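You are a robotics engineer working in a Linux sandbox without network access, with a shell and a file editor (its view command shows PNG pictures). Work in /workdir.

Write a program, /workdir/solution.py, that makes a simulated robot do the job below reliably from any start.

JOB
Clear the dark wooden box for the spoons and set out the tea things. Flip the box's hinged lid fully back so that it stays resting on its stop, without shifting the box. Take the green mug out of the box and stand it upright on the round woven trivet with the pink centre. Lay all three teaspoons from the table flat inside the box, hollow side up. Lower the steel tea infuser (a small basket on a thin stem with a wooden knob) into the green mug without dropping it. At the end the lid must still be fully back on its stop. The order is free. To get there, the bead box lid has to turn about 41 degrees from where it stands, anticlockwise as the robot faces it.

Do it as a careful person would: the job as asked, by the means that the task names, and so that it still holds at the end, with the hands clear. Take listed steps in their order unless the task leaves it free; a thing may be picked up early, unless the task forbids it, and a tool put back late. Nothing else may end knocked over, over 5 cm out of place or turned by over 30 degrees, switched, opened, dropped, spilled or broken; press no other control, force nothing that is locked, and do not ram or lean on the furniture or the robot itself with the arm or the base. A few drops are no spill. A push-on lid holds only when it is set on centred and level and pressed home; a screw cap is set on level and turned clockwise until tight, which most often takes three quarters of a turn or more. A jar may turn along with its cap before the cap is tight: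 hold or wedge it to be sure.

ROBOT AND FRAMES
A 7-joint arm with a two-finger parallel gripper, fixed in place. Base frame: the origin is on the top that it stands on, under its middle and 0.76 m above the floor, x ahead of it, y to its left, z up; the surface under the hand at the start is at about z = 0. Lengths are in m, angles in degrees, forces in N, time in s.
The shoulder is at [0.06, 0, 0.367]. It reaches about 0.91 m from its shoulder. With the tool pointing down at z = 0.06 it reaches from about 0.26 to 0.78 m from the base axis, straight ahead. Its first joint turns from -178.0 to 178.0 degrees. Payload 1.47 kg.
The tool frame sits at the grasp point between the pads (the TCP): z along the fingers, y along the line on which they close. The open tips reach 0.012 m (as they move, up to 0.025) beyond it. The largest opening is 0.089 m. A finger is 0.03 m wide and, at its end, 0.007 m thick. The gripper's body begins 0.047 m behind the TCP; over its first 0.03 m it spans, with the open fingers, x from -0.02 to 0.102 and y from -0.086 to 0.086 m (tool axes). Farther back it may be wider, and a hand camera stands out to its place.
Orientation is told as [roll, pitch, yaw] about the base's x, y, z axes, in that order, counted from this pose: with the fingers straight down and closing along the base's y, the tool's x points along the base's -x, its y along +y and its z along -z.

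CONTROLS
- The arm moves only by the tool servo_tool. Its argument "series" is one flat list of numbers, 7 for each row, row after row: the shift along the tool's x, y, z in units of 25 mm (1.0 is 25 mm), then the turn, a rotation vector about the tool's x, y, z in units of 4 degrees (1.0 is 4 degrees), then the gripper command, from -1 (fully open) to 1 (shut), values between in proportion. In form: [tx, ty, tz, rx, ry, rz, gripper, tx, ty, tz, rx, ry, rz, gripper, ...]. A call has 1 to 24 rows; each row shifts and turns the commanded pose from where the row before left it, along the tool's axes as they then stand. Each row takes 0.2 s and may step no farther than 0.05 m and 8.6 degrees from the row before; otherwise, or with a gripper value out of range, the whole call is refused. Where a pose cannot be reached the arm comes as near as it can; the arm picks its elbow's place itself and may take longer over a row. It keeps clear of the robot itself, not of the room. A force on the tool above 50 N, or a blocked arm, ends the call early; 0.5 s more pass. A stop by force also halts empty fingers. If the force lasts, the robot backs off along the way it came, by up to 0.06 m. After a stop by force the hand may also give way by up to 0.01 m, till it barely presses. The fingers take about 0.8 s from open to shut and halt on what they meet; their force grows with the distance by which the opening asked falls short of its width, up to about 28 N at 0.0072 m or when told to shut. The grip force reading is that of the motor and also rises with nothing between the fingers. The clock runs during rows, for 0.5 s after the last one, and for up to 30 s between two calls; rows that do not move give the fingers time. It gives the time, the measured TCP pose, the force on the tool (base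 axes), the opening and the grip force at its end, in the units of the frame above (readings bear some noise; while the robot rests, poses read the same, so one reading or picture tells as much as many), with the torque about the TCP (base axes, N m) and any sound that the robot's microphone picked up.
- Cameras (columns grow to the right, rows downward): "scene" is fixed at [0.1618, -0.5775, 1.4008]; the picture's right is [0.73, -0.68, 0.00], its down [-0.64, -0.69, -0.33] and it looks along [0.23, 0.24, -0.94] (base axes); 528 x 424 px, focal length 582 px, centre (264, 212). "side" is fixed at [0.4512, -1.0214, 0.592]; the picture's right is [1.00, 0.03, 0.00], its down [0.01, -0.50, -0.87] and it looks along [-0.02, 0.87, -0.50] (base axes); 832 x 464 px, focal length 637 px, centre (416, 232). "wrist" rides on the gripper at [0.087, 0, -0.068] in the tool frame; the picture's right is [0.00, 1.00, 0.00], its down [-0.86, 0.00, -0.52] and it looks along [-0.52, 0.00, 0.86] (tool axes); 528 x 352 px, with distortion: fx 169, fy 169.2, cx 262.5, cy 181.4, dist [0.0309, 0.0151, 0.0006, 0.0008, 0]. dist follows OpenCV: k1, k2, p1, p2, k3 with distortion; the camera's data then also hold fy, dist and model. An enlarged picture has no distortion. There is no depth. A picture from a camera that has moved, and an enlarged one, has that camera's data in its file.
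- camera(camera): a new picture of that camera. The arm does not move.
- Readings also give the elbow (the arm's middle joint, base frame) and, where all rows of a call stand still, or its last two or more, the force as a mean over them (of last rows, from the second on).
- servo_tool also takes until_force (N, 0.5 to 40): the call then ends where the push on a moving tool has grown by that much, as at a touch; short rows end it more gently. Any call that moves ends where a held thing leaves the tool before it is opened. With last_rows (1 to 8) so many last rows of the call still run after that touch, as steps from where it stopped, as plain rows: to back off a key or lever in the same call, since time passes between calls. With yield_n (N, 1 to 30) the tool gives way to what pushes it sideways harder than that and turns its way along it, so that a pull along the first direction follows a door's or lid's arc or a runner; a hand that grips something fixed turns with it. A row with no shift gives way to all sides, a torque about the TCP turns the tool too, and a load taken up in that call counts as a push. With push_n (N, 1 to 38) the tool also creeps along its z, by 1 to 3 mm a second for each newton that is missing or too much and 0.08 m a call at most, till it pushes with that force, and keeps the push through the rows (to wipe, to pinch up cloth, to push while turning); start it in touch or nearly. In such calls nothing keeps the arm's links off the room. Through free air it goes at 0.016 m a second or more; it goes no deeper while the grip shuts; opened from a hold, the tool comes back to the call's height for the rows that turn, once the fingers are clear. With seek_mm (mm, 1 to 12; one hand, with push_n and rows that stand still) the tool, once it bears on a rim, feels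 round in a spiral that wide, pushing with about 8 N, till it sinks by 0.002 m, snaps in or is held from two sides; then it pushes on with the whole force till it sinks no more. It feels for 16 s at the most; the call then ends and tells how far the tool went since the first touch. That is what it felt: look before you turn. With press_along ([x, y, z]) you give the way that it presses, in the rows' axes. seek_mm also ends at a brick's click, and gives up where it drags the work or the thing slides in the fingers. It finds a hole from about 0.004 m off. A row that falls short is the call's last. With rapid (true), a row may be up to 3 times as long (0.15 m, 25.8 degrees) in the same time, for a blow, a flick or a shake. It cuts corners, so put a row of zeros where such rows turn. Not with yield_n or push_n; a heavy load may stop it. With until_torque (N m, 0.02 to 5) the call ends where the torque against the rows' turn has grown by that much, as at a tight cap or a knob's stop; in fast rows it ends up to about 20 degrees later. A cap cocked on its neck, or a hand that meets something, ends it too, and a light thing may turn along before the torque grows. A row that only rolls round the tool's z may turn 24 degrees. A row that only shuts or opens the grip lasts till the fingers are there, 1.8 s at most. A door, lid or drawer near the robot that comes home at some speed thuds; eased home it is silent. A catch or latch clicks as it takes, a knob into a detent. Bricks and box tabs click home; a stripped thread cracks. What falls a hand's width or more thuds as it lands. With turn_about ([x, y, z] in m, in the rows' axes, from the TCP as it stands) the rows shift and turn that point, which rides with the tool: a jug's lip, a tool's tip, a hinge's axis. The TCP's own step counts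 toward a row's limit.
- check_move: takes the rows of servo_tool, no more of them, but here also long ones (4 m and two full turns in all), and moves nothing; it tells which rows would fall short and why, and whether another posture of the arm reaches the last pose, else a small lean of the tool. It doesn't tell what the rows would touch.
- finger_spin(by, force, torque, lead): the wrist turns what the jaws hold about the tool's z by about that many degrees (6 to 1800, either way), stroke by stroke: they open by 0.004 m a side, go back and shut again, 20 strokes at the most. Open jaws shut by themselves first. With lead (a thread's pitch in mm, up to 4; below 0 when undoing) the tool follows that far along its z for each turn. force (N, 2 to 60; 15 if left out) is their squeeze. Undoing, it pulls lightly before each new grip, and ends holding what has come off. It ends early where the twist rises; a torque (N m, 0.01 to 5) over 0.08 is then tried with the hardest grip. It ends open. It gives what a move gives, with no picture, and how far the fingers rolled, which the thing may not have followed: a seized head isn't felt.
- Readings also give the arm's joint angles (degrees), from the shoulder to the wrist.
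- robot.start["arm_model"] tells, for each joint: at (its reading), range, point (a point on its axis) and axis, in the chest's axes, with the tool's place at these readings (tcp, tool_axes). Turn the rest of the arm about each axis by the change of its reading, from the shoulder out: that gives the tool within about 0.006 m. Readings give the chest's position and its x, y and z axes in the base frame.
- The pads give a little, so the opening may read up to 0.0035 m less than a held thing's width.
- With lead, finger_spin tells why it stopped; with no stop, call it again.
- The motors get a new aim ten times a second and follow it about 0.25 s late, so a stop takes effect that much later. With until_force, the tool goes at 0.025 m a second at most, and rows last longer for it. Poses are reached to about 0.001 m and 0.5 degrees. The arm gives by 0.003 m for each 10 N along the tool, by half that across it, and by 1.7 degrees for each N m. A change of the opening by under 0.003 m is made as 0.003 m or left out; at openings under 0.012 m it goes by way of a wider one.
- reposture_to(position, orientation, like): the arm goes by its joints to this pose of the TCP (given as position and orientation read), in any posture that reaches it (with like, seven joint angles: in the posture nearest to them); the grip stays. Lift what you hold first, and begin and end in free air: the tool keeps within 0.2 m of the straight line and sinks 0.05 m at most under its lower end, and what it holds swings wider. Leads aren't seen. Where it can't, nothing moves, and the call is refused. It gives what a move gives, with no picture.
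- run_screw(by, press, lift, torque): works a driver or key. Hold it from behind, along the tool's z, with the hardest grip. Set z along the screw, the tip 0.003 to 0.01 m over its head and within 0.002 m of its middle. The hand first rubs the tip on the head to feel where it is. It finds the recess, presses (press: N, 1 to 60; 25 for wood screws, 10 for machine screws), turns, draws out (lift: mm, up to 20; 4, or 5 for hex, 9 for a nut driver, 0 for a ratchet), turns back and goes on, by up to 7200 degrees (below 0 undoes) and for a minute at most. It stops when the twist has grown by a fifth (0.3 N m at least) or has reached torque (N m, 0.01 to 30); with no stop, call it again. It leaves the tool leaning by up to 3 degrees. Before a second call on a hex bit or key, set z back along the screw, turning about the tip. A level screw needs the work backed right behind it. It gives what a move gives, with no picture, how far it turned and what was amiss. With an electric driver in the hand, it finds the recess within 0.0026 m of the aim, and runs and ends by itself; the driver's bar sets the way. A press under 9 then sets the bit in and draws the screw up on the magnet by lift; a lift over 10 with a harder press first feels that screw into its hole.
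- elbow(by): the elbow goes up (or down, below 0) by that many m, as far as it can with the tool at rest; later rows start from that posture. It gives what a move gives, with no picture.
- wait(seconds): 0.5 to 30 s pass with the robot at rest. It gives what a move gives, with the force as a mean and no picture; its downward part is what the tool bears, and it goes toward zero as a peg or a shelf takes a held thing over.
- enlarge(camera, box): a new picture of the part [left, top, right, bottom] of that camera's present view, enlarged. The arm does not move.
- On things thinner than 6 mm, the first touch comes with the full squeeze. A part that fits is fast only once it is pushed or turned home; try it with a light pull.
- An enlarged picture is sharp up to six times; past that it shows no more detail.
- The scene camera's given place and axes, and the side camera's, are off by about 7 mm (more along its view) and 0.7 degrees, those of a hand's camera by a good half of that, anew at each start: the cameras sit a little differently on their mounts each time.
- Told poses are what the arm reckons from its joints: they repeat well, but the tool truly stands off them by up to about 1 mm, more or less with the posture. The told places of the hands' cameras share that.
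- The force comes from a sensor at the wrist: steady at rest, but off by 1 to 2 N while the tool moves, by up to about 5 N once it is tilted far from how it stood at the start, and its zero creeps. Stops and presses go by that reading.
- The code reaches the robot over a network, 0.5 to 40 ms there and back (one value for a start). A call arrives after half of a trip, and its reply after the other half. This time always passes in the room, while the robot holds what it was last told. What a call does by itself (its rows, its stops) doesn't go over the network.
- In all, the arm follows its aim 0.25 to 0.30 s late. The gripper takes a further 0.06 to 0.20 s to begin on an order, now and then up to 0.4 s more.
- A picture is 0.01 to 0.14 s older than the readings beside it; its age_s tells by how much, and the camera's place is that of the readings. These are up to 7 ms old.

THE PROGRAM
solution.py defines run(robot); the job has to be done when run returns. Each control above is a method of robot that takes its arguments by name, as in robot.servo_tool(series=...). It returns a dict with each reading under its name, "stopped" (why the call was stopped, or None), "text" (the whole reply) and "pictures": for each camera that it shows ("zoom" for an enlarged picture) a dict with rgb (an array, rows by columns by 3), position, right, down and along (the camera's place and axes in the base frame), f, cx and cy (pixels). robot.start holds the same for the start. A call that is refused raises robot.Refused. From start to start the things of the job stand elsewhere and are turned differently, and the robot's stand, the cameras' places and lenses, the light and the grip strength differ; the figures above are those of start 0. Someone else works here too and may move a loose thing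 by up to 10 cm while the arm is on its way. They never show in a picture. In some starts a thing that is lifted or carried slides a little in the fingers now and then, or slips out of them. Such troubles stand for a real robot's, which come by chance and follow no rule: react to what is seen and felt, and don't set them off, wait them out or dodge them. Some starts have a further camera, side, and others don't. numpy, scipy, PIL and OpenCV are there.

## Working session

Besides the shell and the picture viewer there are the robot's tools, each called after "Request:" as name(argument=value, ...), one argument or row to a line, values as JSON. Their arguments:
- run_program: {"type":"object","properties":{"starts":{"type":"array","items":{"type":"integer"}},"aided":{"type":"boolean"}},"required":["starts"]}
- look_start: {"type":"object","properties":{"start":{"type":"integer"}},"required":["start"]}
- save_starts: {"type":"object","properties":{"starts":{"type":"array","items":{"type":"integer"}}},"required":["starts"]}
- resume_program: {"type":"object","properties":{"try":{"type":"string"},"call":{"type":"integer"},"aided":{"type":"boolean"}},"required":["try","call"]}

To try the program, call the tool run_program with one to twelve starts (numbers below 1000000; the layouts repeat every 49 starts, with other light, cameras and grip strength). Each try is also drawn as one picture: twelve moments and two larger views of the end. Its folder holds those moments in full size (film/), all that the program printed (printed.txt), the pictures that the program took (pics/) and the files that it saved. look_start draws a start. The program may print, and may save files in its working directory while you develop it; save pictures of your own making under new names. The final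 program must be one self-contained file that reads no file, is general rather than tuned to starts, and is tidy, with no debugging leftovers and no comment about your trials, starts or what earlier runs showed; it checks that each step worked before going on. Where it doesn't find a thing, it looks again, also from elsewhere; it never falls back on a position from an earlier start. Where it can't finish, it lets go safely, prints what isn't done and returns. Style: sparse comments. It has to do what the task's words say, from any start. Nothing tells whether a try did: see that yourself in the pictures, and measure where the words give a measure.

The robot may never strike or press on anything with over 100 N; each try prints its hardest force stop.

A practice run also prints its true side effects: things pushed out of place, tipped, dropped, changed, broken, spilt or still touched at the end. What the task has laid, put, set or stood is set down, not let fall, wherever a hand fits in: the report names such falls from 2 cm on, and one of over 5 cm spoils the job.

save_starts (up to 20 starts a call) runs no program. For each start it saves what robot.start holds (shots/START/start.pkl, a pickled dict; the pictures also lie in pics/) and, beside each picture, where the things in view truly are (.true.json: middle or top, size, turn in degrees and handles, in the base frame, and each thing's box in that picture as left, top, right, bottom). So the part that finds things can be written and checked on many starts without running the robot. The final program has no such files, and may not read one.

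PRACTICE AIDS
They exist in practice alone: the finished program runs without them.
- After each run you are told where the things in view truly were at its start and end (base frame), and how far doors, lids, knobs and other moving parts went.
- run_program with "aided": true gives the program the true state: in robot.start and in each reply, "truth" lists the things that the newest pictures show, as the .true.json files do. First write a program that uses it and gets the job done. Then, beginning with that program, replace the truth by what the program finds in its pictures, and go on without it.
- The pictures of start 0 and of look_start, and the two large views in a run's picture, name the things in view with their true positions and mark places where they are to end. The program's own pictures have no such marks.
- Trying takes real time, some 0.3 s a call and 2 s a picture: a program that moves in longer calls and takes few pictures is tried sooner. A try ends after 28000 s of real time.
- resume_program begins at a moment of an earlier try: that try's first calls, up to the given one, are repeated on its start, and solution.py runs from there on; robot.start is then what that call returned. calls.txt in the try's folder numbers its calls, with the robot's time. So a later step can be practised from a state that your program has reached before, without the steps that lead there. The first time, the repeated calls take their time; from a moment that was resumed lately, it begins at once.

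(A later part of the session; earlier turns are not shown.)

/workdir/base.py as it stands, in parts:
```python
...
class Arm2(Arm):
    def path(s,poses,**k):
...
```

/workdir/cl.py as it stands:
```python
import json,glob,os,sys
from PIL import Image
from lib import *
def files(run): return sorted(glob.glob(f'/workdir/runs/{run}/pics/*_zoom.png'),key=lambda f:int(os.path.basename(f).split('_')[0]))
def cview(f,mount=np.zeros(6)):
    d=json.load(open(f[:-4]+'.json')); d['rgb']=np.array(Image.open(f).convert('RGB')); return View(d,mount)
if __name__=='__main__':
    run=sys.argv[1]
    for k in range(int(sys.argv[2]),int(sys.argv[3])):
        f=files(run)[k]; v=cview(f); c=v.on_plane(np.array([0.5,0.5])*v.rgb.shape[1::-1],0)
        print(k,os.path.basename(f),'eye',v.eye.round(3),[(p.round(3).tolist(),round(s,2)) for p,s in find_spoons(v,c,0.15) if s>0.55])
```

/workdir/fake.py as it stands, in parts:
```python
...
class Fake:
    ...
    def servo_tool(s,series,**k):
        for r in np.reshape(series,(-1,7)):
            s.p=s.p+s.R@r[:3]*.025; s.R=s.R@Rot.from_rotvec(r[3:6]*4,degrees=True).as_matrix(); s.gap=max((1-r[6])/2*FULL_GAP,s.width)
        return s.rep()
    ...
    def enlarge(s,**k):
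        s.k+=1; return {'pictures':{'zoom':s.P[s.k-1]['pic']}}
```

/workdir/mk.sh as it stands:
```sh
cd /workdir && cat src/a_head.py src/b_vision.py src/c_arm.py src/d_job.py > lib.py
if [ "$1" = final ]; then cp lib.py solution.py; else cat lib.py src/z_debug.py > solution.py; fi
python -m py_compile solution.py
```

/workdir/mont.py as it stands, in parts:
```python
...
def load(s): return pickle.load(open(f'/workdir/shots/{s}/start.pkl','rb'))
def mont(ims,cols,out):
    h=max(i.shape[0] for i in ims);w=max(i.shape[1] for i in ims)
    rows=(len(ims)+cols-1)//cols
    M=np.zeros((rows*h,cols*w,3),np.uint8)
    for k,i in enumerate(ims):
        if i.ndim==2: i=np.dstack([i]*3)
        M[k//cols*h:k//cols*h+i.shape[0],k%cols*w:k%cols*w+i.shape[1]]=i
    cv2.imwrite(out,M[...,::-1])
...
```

```bash
cd /workdir && cat > creamshift.py <<'E'
import glob, json, os, sys, cv2, numpy as np, mont
def shift(a, b, box, pad=7):
    l, t, r, bt = box
    a, b = (cv2.copyMakeBorder(i, 40, 40, 40, 40, cv2.BORDER_CONSTANT) for i in (a, b))
    l, t, r, bt = l + 40, t + 40, r + 40, bt + 40
    T = a[t:bt, l:r]; S = b[t-pad:bt+pad, l-pad:r+pad]
    k = 4
    T = cv2.resize(T, None, fx=k, fy=k, interpolation=cv2.INTER_CUBIC); S = cv2.resize(S, None, fx=k, fy=k, interpolation=cv2.INTER_CUBIC)
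    m = cv2.matchTemplate(S, T, cv2.TM_CCOEFF_NORMED)
    _, v, _, p = cv2.minMaxLoc(m)
    return np.array([p[0]/k - pad, p[1]/k - pad]), v
out = []
for d in sorted(glob.glob('runs/0[0-9]*_start*')):
    if not sys.argv[1] <= d[5:8] <= sys.argv[2]: continue
    fs = sorted(glob.glob(d + '/film/*.png'))
    if len(fs) < 12 or not os.path.exists(d + '/pics/000_scene.json'): continue
    s = int(d.split('start')[1])
    c = json.load(open(d + '/pics/000_scene.json'))
    H, W = cv2.imread(d + '/pics/000_scene.png').shape[:2]
    q = np.array([c['right'], c['down'], c['along']]) @ (np.array([0.352, 0.444, 0.11]) - c['position'])
    k = min(400 / H, 640 / W); o = np.array([640 - W * k, 400 - H * k]) / 2
    u = o + k * (np.array([c['cx'], c['cy']]) + c['f'] * q[:2] / q[2]); r = 0.05 * c['f'] * k / q[2]
    if not (r < u[0] < 640 - r and 0 < u[1] < 400): print(d[5:], 'out of view'); continue
    a, b = cv2.imread(fs[0]), cv2.imread(fs[-1])
    sh, v = shift(a, b, [int(x) for x in (*(u - r), *(u + r))])
    mm = np.linalg.norm(sh) / (c['f'] * k / q[2]) * 1000
    print(d[5:], s % 49, '%.1f mm' % mm, round(v, 2), '***' if mm > 1.5 and v > 0.6 else '')
E
python creamshift.py 010 040 | awk '{printf "%s | ", $0} NR%5==0 {print ""}'
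```

```text
010_start10 10 2.2 mm 0.94 *** | 010_start11 11 4.1 mm 0.94 *** | 010_start12 12 3.4 mm 0.93 *** | 010_start2 2 4.1 mm 0.94 *** | 010_start21 21 1.4 mm 0.91  | 
010_start3 3 2.2 mm 0.87 *** | 010_start4 4 3.7 mm 0.93 *** | 010_start40 40 3.5 mm 0.8 *** | 010_start5 5 2.9 mm 0.93 *** | 010_start6 6 3.5 mm 0.92 *** | 
010_start7 7 3.4 mm 0.92 *** | 010_start9 9 1.9 mm 0.94 *** | 013_start13 13 1.6 mm 0.93 *** | 013_start14 out of view | 013_start15 15 3.3 mm 0.93 *** | 
013_start16 16 16.5 mm 0.53  | 013_start17 out of view | 013_start18 18 19.4 mm 0.41  | 013_start19 19 3.8 mm 0.92 *** | 013_start20 out of view | 
013_start33 33 3.9 mm 0.92 *** | 013_start41 41 2.4 mm 0.82 *** | 013_start48 48 6.7 mm 0.94 *** | 013_start8 8 0.0 mm 1.0  | 014_start18 18 19.4 mm 0.37  | 
014_start21 21 3.4 mm 0.86 *** | 014_start22 22 2.7 mm 0.9 *** | 014_start32 32 4.7 mm 0.64 *** | 014_start33 33 3.4 mm 0.92 *** | 014_start34 34 6.1 mm 0.92 *** | 
014_start35 35 4.3 mm 0.93 *** | 014_start36 36 3.0 mm 0.91 *** | 014_start41 41 2.4 mm 0.84 *** | 014_start47 47 2.0 mm 0.94 *** | 014_start48 48 5.1 mm 0.94 *** | 
014_start6 6 4.9 mm 0.91 *** | 015_start23 23 0.0 mm 1.0  | 015_start29 29 0.0 mm 0.99  | 015_start3 3 0.0 mm 1.0  | 015_start31 31 0.0 mm 1.0  | 
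016_start0 0 19.4 mm 0.44  | 016_start1 1 3.6 mm 0.89 *** | 016_start21 21 3.0 mm 0.87 *** | 016_start23 23 2.3 mm 0.91 *** | 016_start24 24 0.0 mm 1.0  | 
016_start25 25 7.5 mm 0.9 *** | 016_start26 26 5.9 mm 0.93 *** | 016_start3 3 3.3 mm 0.86 *** | 016_start34 34 4.5 mm 0.94 *** | 016_start35 35 4.3 mm 0.92 *** | 
016_start41 41 5.0 mm 0.91 *** | 016_start5 5 4.4 mm 0.93 *** | 017_start125 27 3.9 mm 0.95 *** | 017_start126 28 4.0 mm 0.87 *** | 017_start127 29 3.4 mm 0.95 *** | 
017_start128 out of view | 017_start129 31 4.5 mm 0.92 *** | 017_start135 out of view | 017_start136 38 3.3 mm 0.89 *** | 017_start137 39 4.9 mm 0.46  | 
017_start140 42 4.5 mm 0.9 *** | 017_start142 44 5.2 mm 0.57  | 017_start143 45 3.1 mm 0.85 *** | 017_start144 46 3.1 mm 0.9 *** | 018_start142 44 4.4 mm 0.57  | 
018_start143 45 3.8 mm 0.84 *** | 022_start149 2 25.1 mm 0.19  | 022_start167 out of view | 022_start171 out of view | 022_start192 45 5.3 mm 0.93 *** | 
026_start216 out of view | 026_start220 24 28.0 mm 0.34  | 026_start221 25 5.0 mm 0.94 *** | 026_start241 45 3.0 mm 0.93 *** | 027_start149 2 5.7 mm 0.15  | 
027_start171 out of view | 028_start245 0 24.9 mm 1.0 *** | 028_start250 5 6.8 mm 0.93 *** | 028_start259 out of view | 028_start265 out of view | 
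028_start266 21 2.4 mm 0.9 *** | 028_start269 out of view | 028_start278 33 4.6 mm 0.8 *** | 028_start279 34 3.8 mm 0.52  | 028_start280 35 4.8 mm 0.95 *** | 
028_start286 41 3.3 mm 0.93 *** | 028_start290 45 2.3 mm 0.96 *** | 028_start293 48 10.3 mm 0.88 *** | 029_start250 5 4.4 mm 0.92 *** | 029_start259 out of view | 
029_start278 33 3.7 mm 0.82 *** | 029_start290 45 3.3 mm 0.91 *** | 032_start250 5 4.2 mm 0.92 *** | 032_start259 out of view | 032_start266 21 2.1 mm 0.91 *** | 
032_start278 33 4.6 mm 0.75 *** | 032_start286 41 4.8 mm 0.94 *** | 032_start290 45 3.7 mm 0.91 *** | 033_start259 out of view | 033_start266 21 2.4 mm 0.92 *** | 
033_start269 out of view | 033_start293 48 2.8 mm 0.91 *** | 034_start299 5 3.4 mm 0.93 *** | 034_start300 6 6.9 mm 0.93 *** | 034_start308 out of view | 
034_start314 out of view | 034_start315 21 2.1 mm 0.82 *** | 034_start318 24 0.0 mm 1.0  | 034_start327 33 4.6 mm 0.94 *** | 034_start328 34 3.3 mm 0.87 *** | 
034_start329 35 3.9 mm 0.93 *** | 034_start335 41 2.4 mm 0.95 *** | 034_start339 45 3.7 mm 0.77 *** | 034_start342 48 1.0 mm 0.89  | 035_start318 24 0.0 mm 1.0  | 
035_start335 41 4.5 mm 0.94 *** | 038_start308 out of view | 038_start314 out of view | 038_start335 41 3.7 mm 0.95 *** | 039_start344 1 2.3 mm 0.88 *** | 
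039_start346 3 4.0 mm 0.92 *** | 039_start351 8 24.8 mm 1.0 *** | 039_start353 10 4.0 mm 0.95 *** | 039_start357 out of view | 039_start360 out of view | 
039_start366 23 13.4 mm 0.5  | 039_start371 28 3.7 mm 0.94 *** | 039_start377 34 3.3 mm 0.89 *** | 039_start380 out of view | 039_start384 41 3.7 mm 0.86 *** | 
039_start387 44 3.2 mm 0.91 *** | 040_start394 2 4.1 mm 0.93 *** | 040_start396 4 4.0 mm 0.95 *** | 040_start399 7 4.5 mm 0.95 *** | 040_start401 9 3.6 mm 0.93 *** | 
040_start403 11 3.5 mm 0.61 *** | 040_start404 12 6.0 mm 0.96 *** | 040_start405 13 7.4 mm 0.93 *** | 040_start407 15 1.9 mm 0.95 *** | 040_start408 16 4.2 mm 0.94 *** | 
040_start410 18 4.5 mm 0.94 *** | 040_start411 19 3.0 mm 0.92 *** | 040_start414 22 2.8 mm 0.54  | 
```

```bash
cd /workdir && cat > solution.py <<'E'
import numpy as np
def show(robot, r0):
    r = robot.enlarge(camera='side', box=[200, 0, 620, 234])
    s = 't %.1f z %.4f F %s ' % (r0['clock'], r0['position'][2], r0['force'])
    for n in ('mug', 'round weaving', 'fringed mug rug', 'cream mug'):
        for o in r.get('truth', []):
            if o['name'] == n:
                s += ' | %s %s y%s t%s %s' % (n[:5], o['centre'], o.get('yaw'), o.get('tilt'), o.get('foot_top_z'))
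    print(s)
def run(robot):
    show(robot, robot.start)
    show(robot, robot.servo_tool(series=[0, 0, 0.002 / 0.025, 0, 0, 0, 1]))
    for k in range(16):
        show(robot, robot.servo_tool(series=[0, 0, 0.0007 / 0.025, 0, 0, 0, 1] + [0, 0, 0, 0, 0, 0, 1] * 2))
    robot.enlarge(camera='side', box=[330, 60, 470, 138])
E
```

```text
(no output)
```

Request:
resume_program(
  try="040_start405",
  call=67,
  aided=true,
)

```text
start 405: the program ran to its end; ended at 124 s after 36 calls; force stops 0; side effects: green mug is still touched; picture: runs/044_start405/film.png
truly, at the start (base frame, m): bead box lid middle [0.7, 0.105, 0.124], turned to 58.6 degrees (shut 0.0, open 100.0); mug middle [0.698, 0.075, 0.054], turned 0.0 degrees; round weaving middle [0.437, 0.336, 0.021], turned 0.0 degrees; teaspoon middle [0.505, -0.071, 0.007], turned 138.0 degrees; bead box top [0.7, 0.07, 0.006], turned 0.0 degrees; teaspoon middle [0.395, -0.087, 0.007], turned 99.0 degrees; teaspoon middle [0.441, 0.172, 0.007], turned 176.0 degrees; filled tea infuser middle [0.792, 0.293, 0.07], turned -169.0 degrees
truly, at the end (base frame, m): bead box lid middle [0.7, 0.159, 0.132], turned to 100.0 degrees (shut 0.0, open 100.0); mug middle [0.458, 0.344, 0.069], turned 0.0 degrees; round weaving middle [0.438, 0.337, 0.018], turned -1.0 degrees; teaspoon middle [0.505, -0.071, 0.007], turned 138.0 degrees; bead box top [0.7, 0.07, 0.006], turned 0.0 degrees; teaspoon middle [0.395, -0.087, 0.007], turned 99.0 degrees; teaspoon middle [0.441, 0.172, 0.007], turned 176.0 degrees; filled tea infuser middle [0.792, 0.293, 0.07], turned -169.0 degrees; cream mug middle [0.335, 0.447, 0.06], turned -1.0 degrees; ten-centimetre embroidery hoop middle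 [0.545, 0.312, 0.005], turned 159.0 degrees; ten-centimetre embroidery hoop outer ring middle [0.546, 0.316, 0.005], turned 159.0 degrees; coral yarn ball middle [0.558, 0.422, 0.056], turned 0.0 degrees; ten-centimetre embroidery hoop screw middle [0.559, 0.366, 0.005], turned to 0.0 degrees (shut 0.0, open 360.0); fringed mug rug middle [0.355, 0.436, 0.003], turned 40.0 degrees; tea bag tag middle [0.306, 0.422, 0.062], turned to -0.7 degrees (shut -35.0, open 35.0); amber jar candle middle [0.471, 0.484, 0.044], turned -11.0 degrees
truly, parts that move: bead box lid turns from 0 (shut) to 100 (open) degrees: 58.6 at the start, 58.6 to 100 on the way, 100 at the end; tea bag tag turns from -35 (shut) to 35 (open) degrees: 1.2 at the start, -0.7 to 1.2 on the way, -0.7 at the end; ten-centimetre embroidery hoop screw turns from 0 (shut) to 360 (open) degrees: 0 at the start, 0 to 0 on the way, 0 at the end
.444, 0.061] y0.0 t2 [0.004, 0.117]
t 113.2 z 0.1019 F [-0.1, -0.3, -2.9]  | mug [0.457, 0.344, 0.073] y0.0 t0 [0.025, 0.12] | round [0.437, 0.336, 0.021] y0.0 t0 [0.009, 0.033] | fring [0.354, 0.431, 0.005] y41.0 t2 [0.0, 0.01] | cream [0.332, 0.444, 0.061] y0.0 t2 [0.004, 0.117]
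t 114.3 z 0.1019 F [0.0, -0.3, -2.9]  | mug [0.457, 0.344, 0.073] y0.0 t0 [0.025, 0.12] | round [0.437, 0.336, 0.021] y0.0 t0 [0.009, 0.033] | fring [0.354, 0.431, 0.005] y41.0 t2 [0.0, 0.01] | cream [0.332, 0.444, 0.061] y0.0 t2 [0.004, 0.117]
t 115.5 z 0.1011 F [0.0, 0.0, -2.4]  | mug [0.457, 0.344, 0.072] y0.0 t0 [0.024, 0.12] | round [0.437, 0.336, 0.021] y0.0 t0 [0.009, 0.032] | fring [0.354, 0.431, 0.004] y41.0 t2 [0.0, 0.009] | cream [0.332, 0.443, 0.061] y0.0 t2 [0.005, 0.117]
t 116.7 z 0.1007 F [-0.5, -0.1, -0.5]  | mug [0.457, 0.344, 0.072] y0.0 t0 [0.024, 0.119] | round [0.437, 0.336, 0.02] y0.0 t0 [0.008, 0.033] | fring [0.354, 0.431, 0.004] y41.0 t1 [0.0, 0.008] | cream [0.332, 0.443, 0.06] y0.0 t1 [0.005, 0.116]
t 117.8 z 0.1001 F [-0.8, -0.1, 0.3]  | mug [0.457, 0.344, 0.071] y0.0 t0 [0.023, 0.119] | round [0.438, 0.337, 0.019] y-1.0 t1 [0.006, 0.033] | fring [0.355, 0.436, 0.003] y40.0 t0 [0.0, 0.006] | cream [0.335, 0.447, 0.06] y-1.0 t0 [0.006, 0.114]
t 119.0 z 0.1001 F [-0.6, 0.1, 0.2]  | mug [0.457, 0.344, 0.071] y0.0 t0 [0.023, 0.119] | round [0.438, 0.337, 0.019] y-1.0 t1 [0.006, 0.033] | fring [0.355, 0.436, 0.003] y40.0 t0 [0.0, 0.006] | cream [0.335, 0.447, 0.06] y-1.0 t0 [0.006, 0.114]
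t 120.2 z 0.0993 F [-0.9, 1.4, 1.1]  | mug [0.457, 0.344, 0.07] y0.0 t0 [0.023, 0.118] | round [0.438, 0.337, 0.019] y-1.0 t1 [0.005, 0.033] | fring [0.355, 0.436, 0.003] y40.0 t0 [0.0, 0.006] | cream [0.335, 0.447, 0.06] y-1.0 t0 [0.006, 0.114]
t 121.4 z 0.0987 F [-0.7, 0.4, 1.4]  | mug [0.457, 0.344, 0.07] y0.0 t0 [0.022, 0.118] | round [0.438, 0.337, 0.018] y-1.0 t1 [0.004, 0.032] | fring [0.355, 0.436, 0.003] y40.0 t0 [0.0, 0.006] | cream [0.335, 0.447, 0.06] y-1.0 t0 [0.006, 0.114]
t 122.5 z 0.0982 F [-0.5, 0.0, 1.9]  | mug [0.457, 0.344, 0.069] y0.0 t0 [0.021, 0.117] | round [0.438, 0.337, 0.018] y-1.0 t1 [0.004, 0.032] | fring [0.355, 0.436, 0.003] y40.0 t0 [0.0, 0.006] | cream [0.335, 0.447, 0.06] y-1.0 t0 [0.006, 0.114]
t 123.7 z 0.0980 F [-0.7, -0.4, 2.6]  | mug [0.458, 0.344, 0.069] y0.0 t0 [0.021, 0.117] | round [0.438, 0.337, 0.018] y-1.0 t1 [0.004, 0.032] | fring [0.355, 0.436, 0.003] y40.0 t0 [0.0, 0.006] | cream [0.335, 0.447, 0.06] y-1.0 t0 [0.006, 0.114]
```

```bash
cd /workdir && cat > probe_t.py <<'E'
import numpy as np
STEP, FORCE = @STEP@, @FORCE@
def run(robot):
    left = int(0.018 / STEP) + 1
    while left > 0:
        n = min(left, 24); left -= n
        r = robot.servo_tool(series=[0, 0, STEP / 0.025, 0, 0, 0, 1] * n, until_force=FORCE)
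        if r['stopped']: break
    print(STEP, r['clock'], r['position'], r['force'])
    robot.servo_tool(series=[0, 0, 0, 0, 0, 0, -1] * 2)
    robot.wait(seconds=2)
    robot.enlarge(camera='side', box=[330, 60, 470, 138])
E
mkp() { sed "s/@STEP@/$1/; s/@FORCE@/$2/" probe_t.py > solution.py; }; declare -f mkp > mkp.sh; mkp 0.00125 2.5
```

```text
(no output)
```

Request:
resume_program(
  try="040_start405",
  call=67,
)

```text
start 405: the program ran to its end; ended at 111 s after 4 calls; force stops 0; side effects: none; picture: runs/045_start405/film.png
truly, at the start (base frame, m): bead box lid middle [0.7, 0.105, 0.124], turned to 58.6 degrees (shut 0.0, open 100.0); mug middle [0.698, 0.075, 0.054], turned 0.0 degrees; round weaving middle [0.437, 0.336, 0.021], turned 0.0 degrees; teaspoon middle [0.505, -0.071, 0.007], turned 138.0 degrees; bead box top [0.7, 0.07, 0.006], turned 0.0 degrees; teaspoon middle [0.395, -0.087, 0.007], turned 99.0 degrees; teaspoon middle [0.441, 0.172, 0.007], turned 176.0 degrees; filled tea infuser middle [0.792, 0.293, 0.07], turned -169.0 degrees
truly, at the end (base frame, m): bead box lid middle [0.7, 0.159, 0.132], turned to 100.0 degrees (shut 0.0, open 100.0); mug middle [0.457, 0.344, 0.071], turned 0.0 degrees; round weaving middle [0.437, 0.336, 0.019], turned 0.0 degrees; teaspoon middle [0.505, -0.071, 0.007], turned 138.0 degrees; bead box top [0.7, 0.07, 0.006], turned 0.0 degrees; teaspoon middle [0.395, -0.087, 0.007], turned 99.0 degrees; teaspoon middle [0.441, 0.172, 0.007], turned 176.0 degrees; filled tea infuser middle [0.792, 0.293, 0.07], turned -169.0 degrees; cream mug middle [0.333, 0.443, 0.06], turned -1.0 degrees; ten-centimetre embroidery hoop middle [0.545, 0.312, 0.005], turned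 159.0 degrees; ten-centimetre embroidery hoop outer ring middle [0.546, 0.316, 0.005], turned 159.0 degrees; coral yarn ball middle [0.558, 0.422, 0.056], turned 0.0 degrees; ten-centimetre embroidery hoop screw middle [0.559, 0.366, 0.005], turned to 0.0 degrees (shut 0.0, open 360.0); tea bag tag middle [0.303, 0.418, 0.062], turned to -0.1 degrees (shut -35.0, open 35.0); amber jar candle middle [0.471, 0.484, 0.044], turned -11.0 degrees; fringed mug rug middle [0.352, 0.434, 0.003], turned 38.0 degrees
truly, parts that move: bead box lid turns from 0 (shut) to 100 (open) degrees: 58.6 at the start, 58.6 to 100 on the way, 100 at the end; tea bag tag turns from -35 (shut) to 35 (open) degrees: 1.2 at the start, -0.1 to 1.2 on the way, -0.1 at the end; ten-centimetre embroidery hoop screw turns from 0 (shut) to 360 (open) degrees: 0 at the start, 0 to 0 on the way, 0 at the end
0.00125 106.7 [0.4395, 0.3436, 0.1003] [-0.1, -0.5, -1.7]
```

```bash
cd /workdir && . ./mkp.sh && mkp 0.002 2.5
```

```text
(no output)
```

Request:
resume_program(
  try="040_start405",
  call=67,
)

```text
start 405: the program ran to its end; ended at 110 s after 4 calls; force stops 0; side effects: none; picture: runs/046_start405/film.png
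truly, at the start (base frame, m): bead box lid middle [0.7, 0.105, 0.124], turned to 58.6 degrees (shut 0.0, open 100.0); mug middle [0.698, 0.075, 0.054], turned 0.0 degrees; round weaving middle [0.437, 0.336, 0.021], turned 0.0 degrees; teaspoon middle [0.505, -0.071, 0.007], turned 138.0 degrees; bead box top [0.7, 0.07, 0.006], turned 0.0 degrees; teaspoon middle [0.395, -0.087, 0.007], turned 99.0 degrees; teaspoon middle [0.441, 0.172, 0.007], turned 176.0 degrees; filled tea infuser middle [0.792, 0.293, 0.07], turned -169.0 degrees
truly, at the end (base frame, m): bead box lid middle [0.7, 0.159, 0.132], turned to 100.0 degrees (shut 0.0, open 100.0); mug middle [0.456, 0.344, 0.071], turned 0.0 degrees; round weaving middle [0.437, 0.336, 0.019], turned 0.0 degrees; teaspoon middle [0.505, -0.071, 0.007], turned 138.0 degrees; bead box top [0.7, 0.07, 0.006], turned 0.0 degrees; teaspoon middle [0.395, -0.087, 0.007], turned 99.0 degrees; teaspoon middle [0.441, 0.172, 0.007], turned 176.0 degrees; filled tea infuser middle [0.792, 0.293, 0.07], turned -169.0 degrees; cream mug middle [0.333, 0.443, 0.06], turned 0.0 degrees; ten-centimetre embroidery hoop middle [0.545, 0.312, 0.005], turned 159.0 degrees; ten-centimetre embroidery hoop outer ring middle [0.546, 0.316, 0.005], turned 159.0 degrees; coral yarn ball middle [0.558, 0.422, 0.056], turned 0.0 degrees; ten-centimetre embroidery hoop screw middle [0.559, 0.367, 0.005], turned to 0.0 degrees (shut 0.0, open 360.0); tea bag tag middle [0.304, 0.417, 0.062], turned to 0.4 degrees (shut -35.0, open 35.0); fringed mug rug middle [0.353, 0.434, 0.003], turned 39.0 degrees; amber jar candle middle [0.471, 0.484, 0.044], turned -11.0 degrees
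truly, parts that move: bead box lid turns from 0 (shut) to 100 (open) degrees: 58.6 at the start, 58.6 to 100 on the way, 100 at the end; tea bag tag turns from -35 (shut) to 35 (open) degrees: 1.2 at the start, 0.4 to 1.2 on the way, 0.4 at the end; ten-centimetre embroidery hoop screw turns from 0 (shut) to 360 (open) degrees: 0 at the start, 0 to 0 on the way, 0 at the end
0.002 106.1 [0.4393, 0.3432, 0.1004] [-0.1, -0.4, -2.6]
```

```bash
cd /workdir && . ./mkp.sh && mkp 0.0003 2.5
```

```text
(no output)
```

Request:
resume_program(
  try="040_start405",
  call=67,
)

```text
start 405: the program ran to its end; ended at 116 s after 5 calls; force stops 0; side effects: none; picture: runs/047_start405/film.png
truly, at the start (base frame, m): bead box lid middle [0.7, 0.105, 0.124], turned to 58.6 degrees (shut 0.0, open 100.0); mug middle [0.698, 0.075, 0.054], turned 0.0 degrees; round weaving middle [0.437, 0.336, 0.021], turned 0.0 degrees; teaspoon middle [0.505, -0.071, 0.007], turned 138.0 degrees; bead box top [0.7, 0.07, 0.006], turned 0.0 degrees; teaspoon middle [0.395, -0.087, 0.007], turned 99.0 degrees; teaspoon middle [0.441, 0.172, 0.007], turned 176.0 degrees; filled tea infuser middle [0.792, 0.293, 0.07], turned -169.0 degrees
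truly, at the end (base frame, m): bead box lid middle [0.7, 0.159, 0.132], turned to 100.0 degrees (shut 0.0, open 100.0); mug middle [0.457, 0.345, 0.071], turned -1.0 degrees; round weaving middle [0.438, 0.337, 0.019], turned -1.0 degrees; teaspoon middle [0.505, -0.071, 0.007], turned 138.0 degrees; bead box top [0.7, 0.07, 0.006], turned 0.0 degrees; teaspoon middle [0.395, -0.087, 0.007], turned 99.0 degrees; teaspoon middle [0.441, 0.172, 0.007], turned 176.0 degrees; filled tea infuser middle [0.792, 0.293, 0.07], turned -169.0 degrees; cream mug middle [0.335, 0.445, 0.06], turned 0.0 degrees; ten-centimetre embroidery hoop middle [0.545, 0.311, 0.005], turned 159.0 degrees; ten-centimetre embroidery hoop outer ring middle [0.547, 0.316, 0.005], turned 159.0 degrees; coral yarn ball middle [0.558, 0.422, 0.056], turned 0.0 degrees; ten-centimetre embroidery hoop screw middle [0.559, 0.366, 0.005], turned to 0.0 degrees (shut 0.0, open 360.0); tea bag tag middle [0.306, 0.419, 0.062], turned to -0.9 degrees (shut -35.0, open 35.0); fringed mug rug middle [0.355, 0.433, 0.003], turned 41.0 degrees; amber jar candle middle [0.471, 0.484, 0.044], turned -11.0 degrees
truly, parts that move: bead box lid turns from 0 (shut) to 100 (open) degrees: 58.6 at the start, 58.6 to 100 on the way, 100 at the end; tea bag tag turns from -35 (shut) to 35 (open) degrees: 1.2 at the start, -0.9 to 1.2 on the way, -0.9 at the end; ten-centimetre embroidery hoop screw turns from 0 (shut) to 360 (open) degrees: 0 at the start, 0 to 0 on the way, 0 at the end
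0.0003 112.2 [0.4392, 0.3439, 0.1011] [0.1, -0.2, -1.3]
```

```bash
cd /workdir && cp final_039.py solution.py && cat > stains.py <<'E'
import glob, json, os, sys, cv2, numpy as np, mont
from cl import *
ims = []
for d in sorted(glob.glob('runs/0*_start*')):
    if not sys.argv[1] <= d[5:8] <= sys.argv[2]: continue
    fs = files(d[5:])
    if len(fs) < 30: continue
    best = None
    for f in fs[::-1][:14]:
        c = json.load(open(f[:-4] + '.json'))
        A = np.array([c['right'], c['down'], c['along']]); e = np.array(c['position'])
        mid = e + A[2] * (0.1 - e[2]) / A[2][2]
        if e[2] > 0.33 and np.hypot(*(e[:2] - [0.5, 0.39])) < 0.06:
            best = f; break
    if best is None: continue
    im = cv2.imread(best)[..., ::-1]
    X, Y = np.meshgrid(np.linspace(0.26, 0.5, 200), np.linspace(0.62, 0.38, 200))
    q = (np.stack([X, Y, 0 * X], -1) - e) @ A.T
    u = (c['cx'] + c['f'] * q[..., 0] / q[..., 2]).astype(np.float32); v = (c['cy'] + c['f'] * q[..., 1] / q[..., 2]).astype(np.float32)
    t = cv2.remap(np.ascontiguousarray(im), u, v, cv2.INTER_LINEAR)
    cv2.putText(t, d[5:8] + ' ' + d.split('start')[1], (3, 195), 0, 0.5, (255, 255, 0), 1); ims.append(t)
print(len(ims)); mont.mont(ims, 9, 'v/a.png')
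E
python stains.py 032 040
```

```text
38
```

View /workdir/v/a.png

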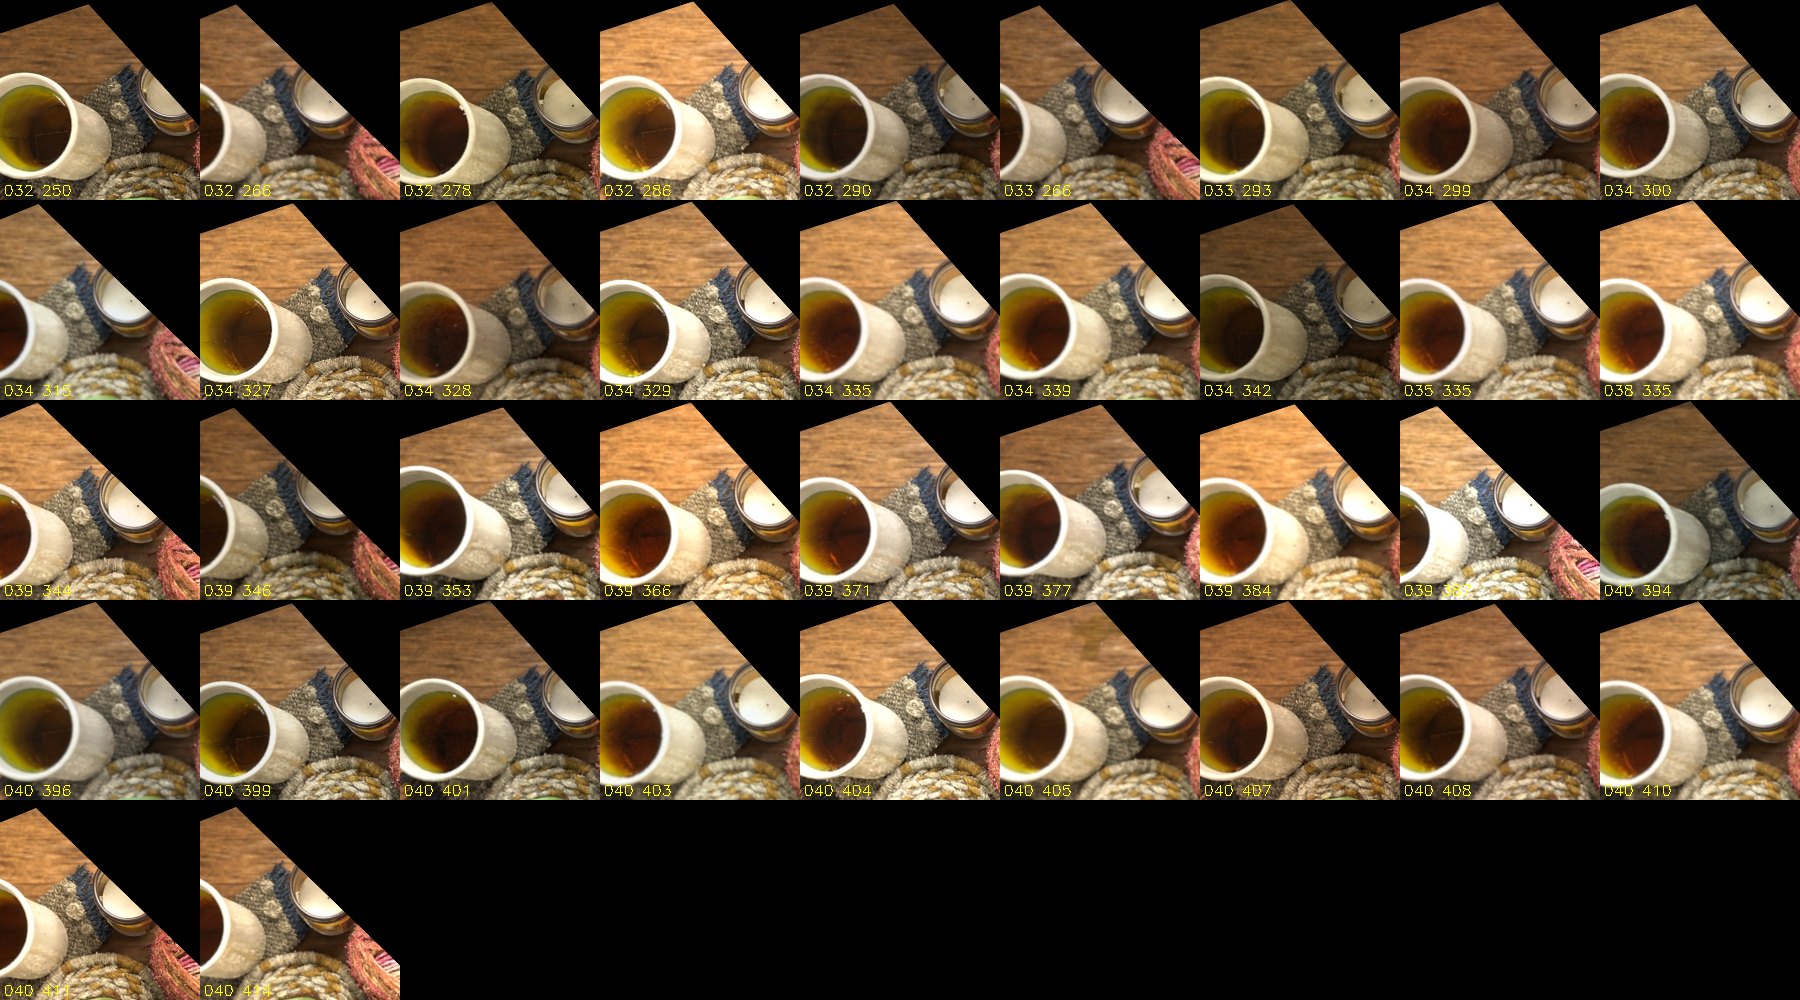

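```bash
cd /workdir && sh mk.sh final && md5sum solution.py final_039.py
```

```text
dd5c399187ffb22716d8234f88fa9953  solution.py
dd5c399187ffb22716d8234f88fa9953  final_039.py
```

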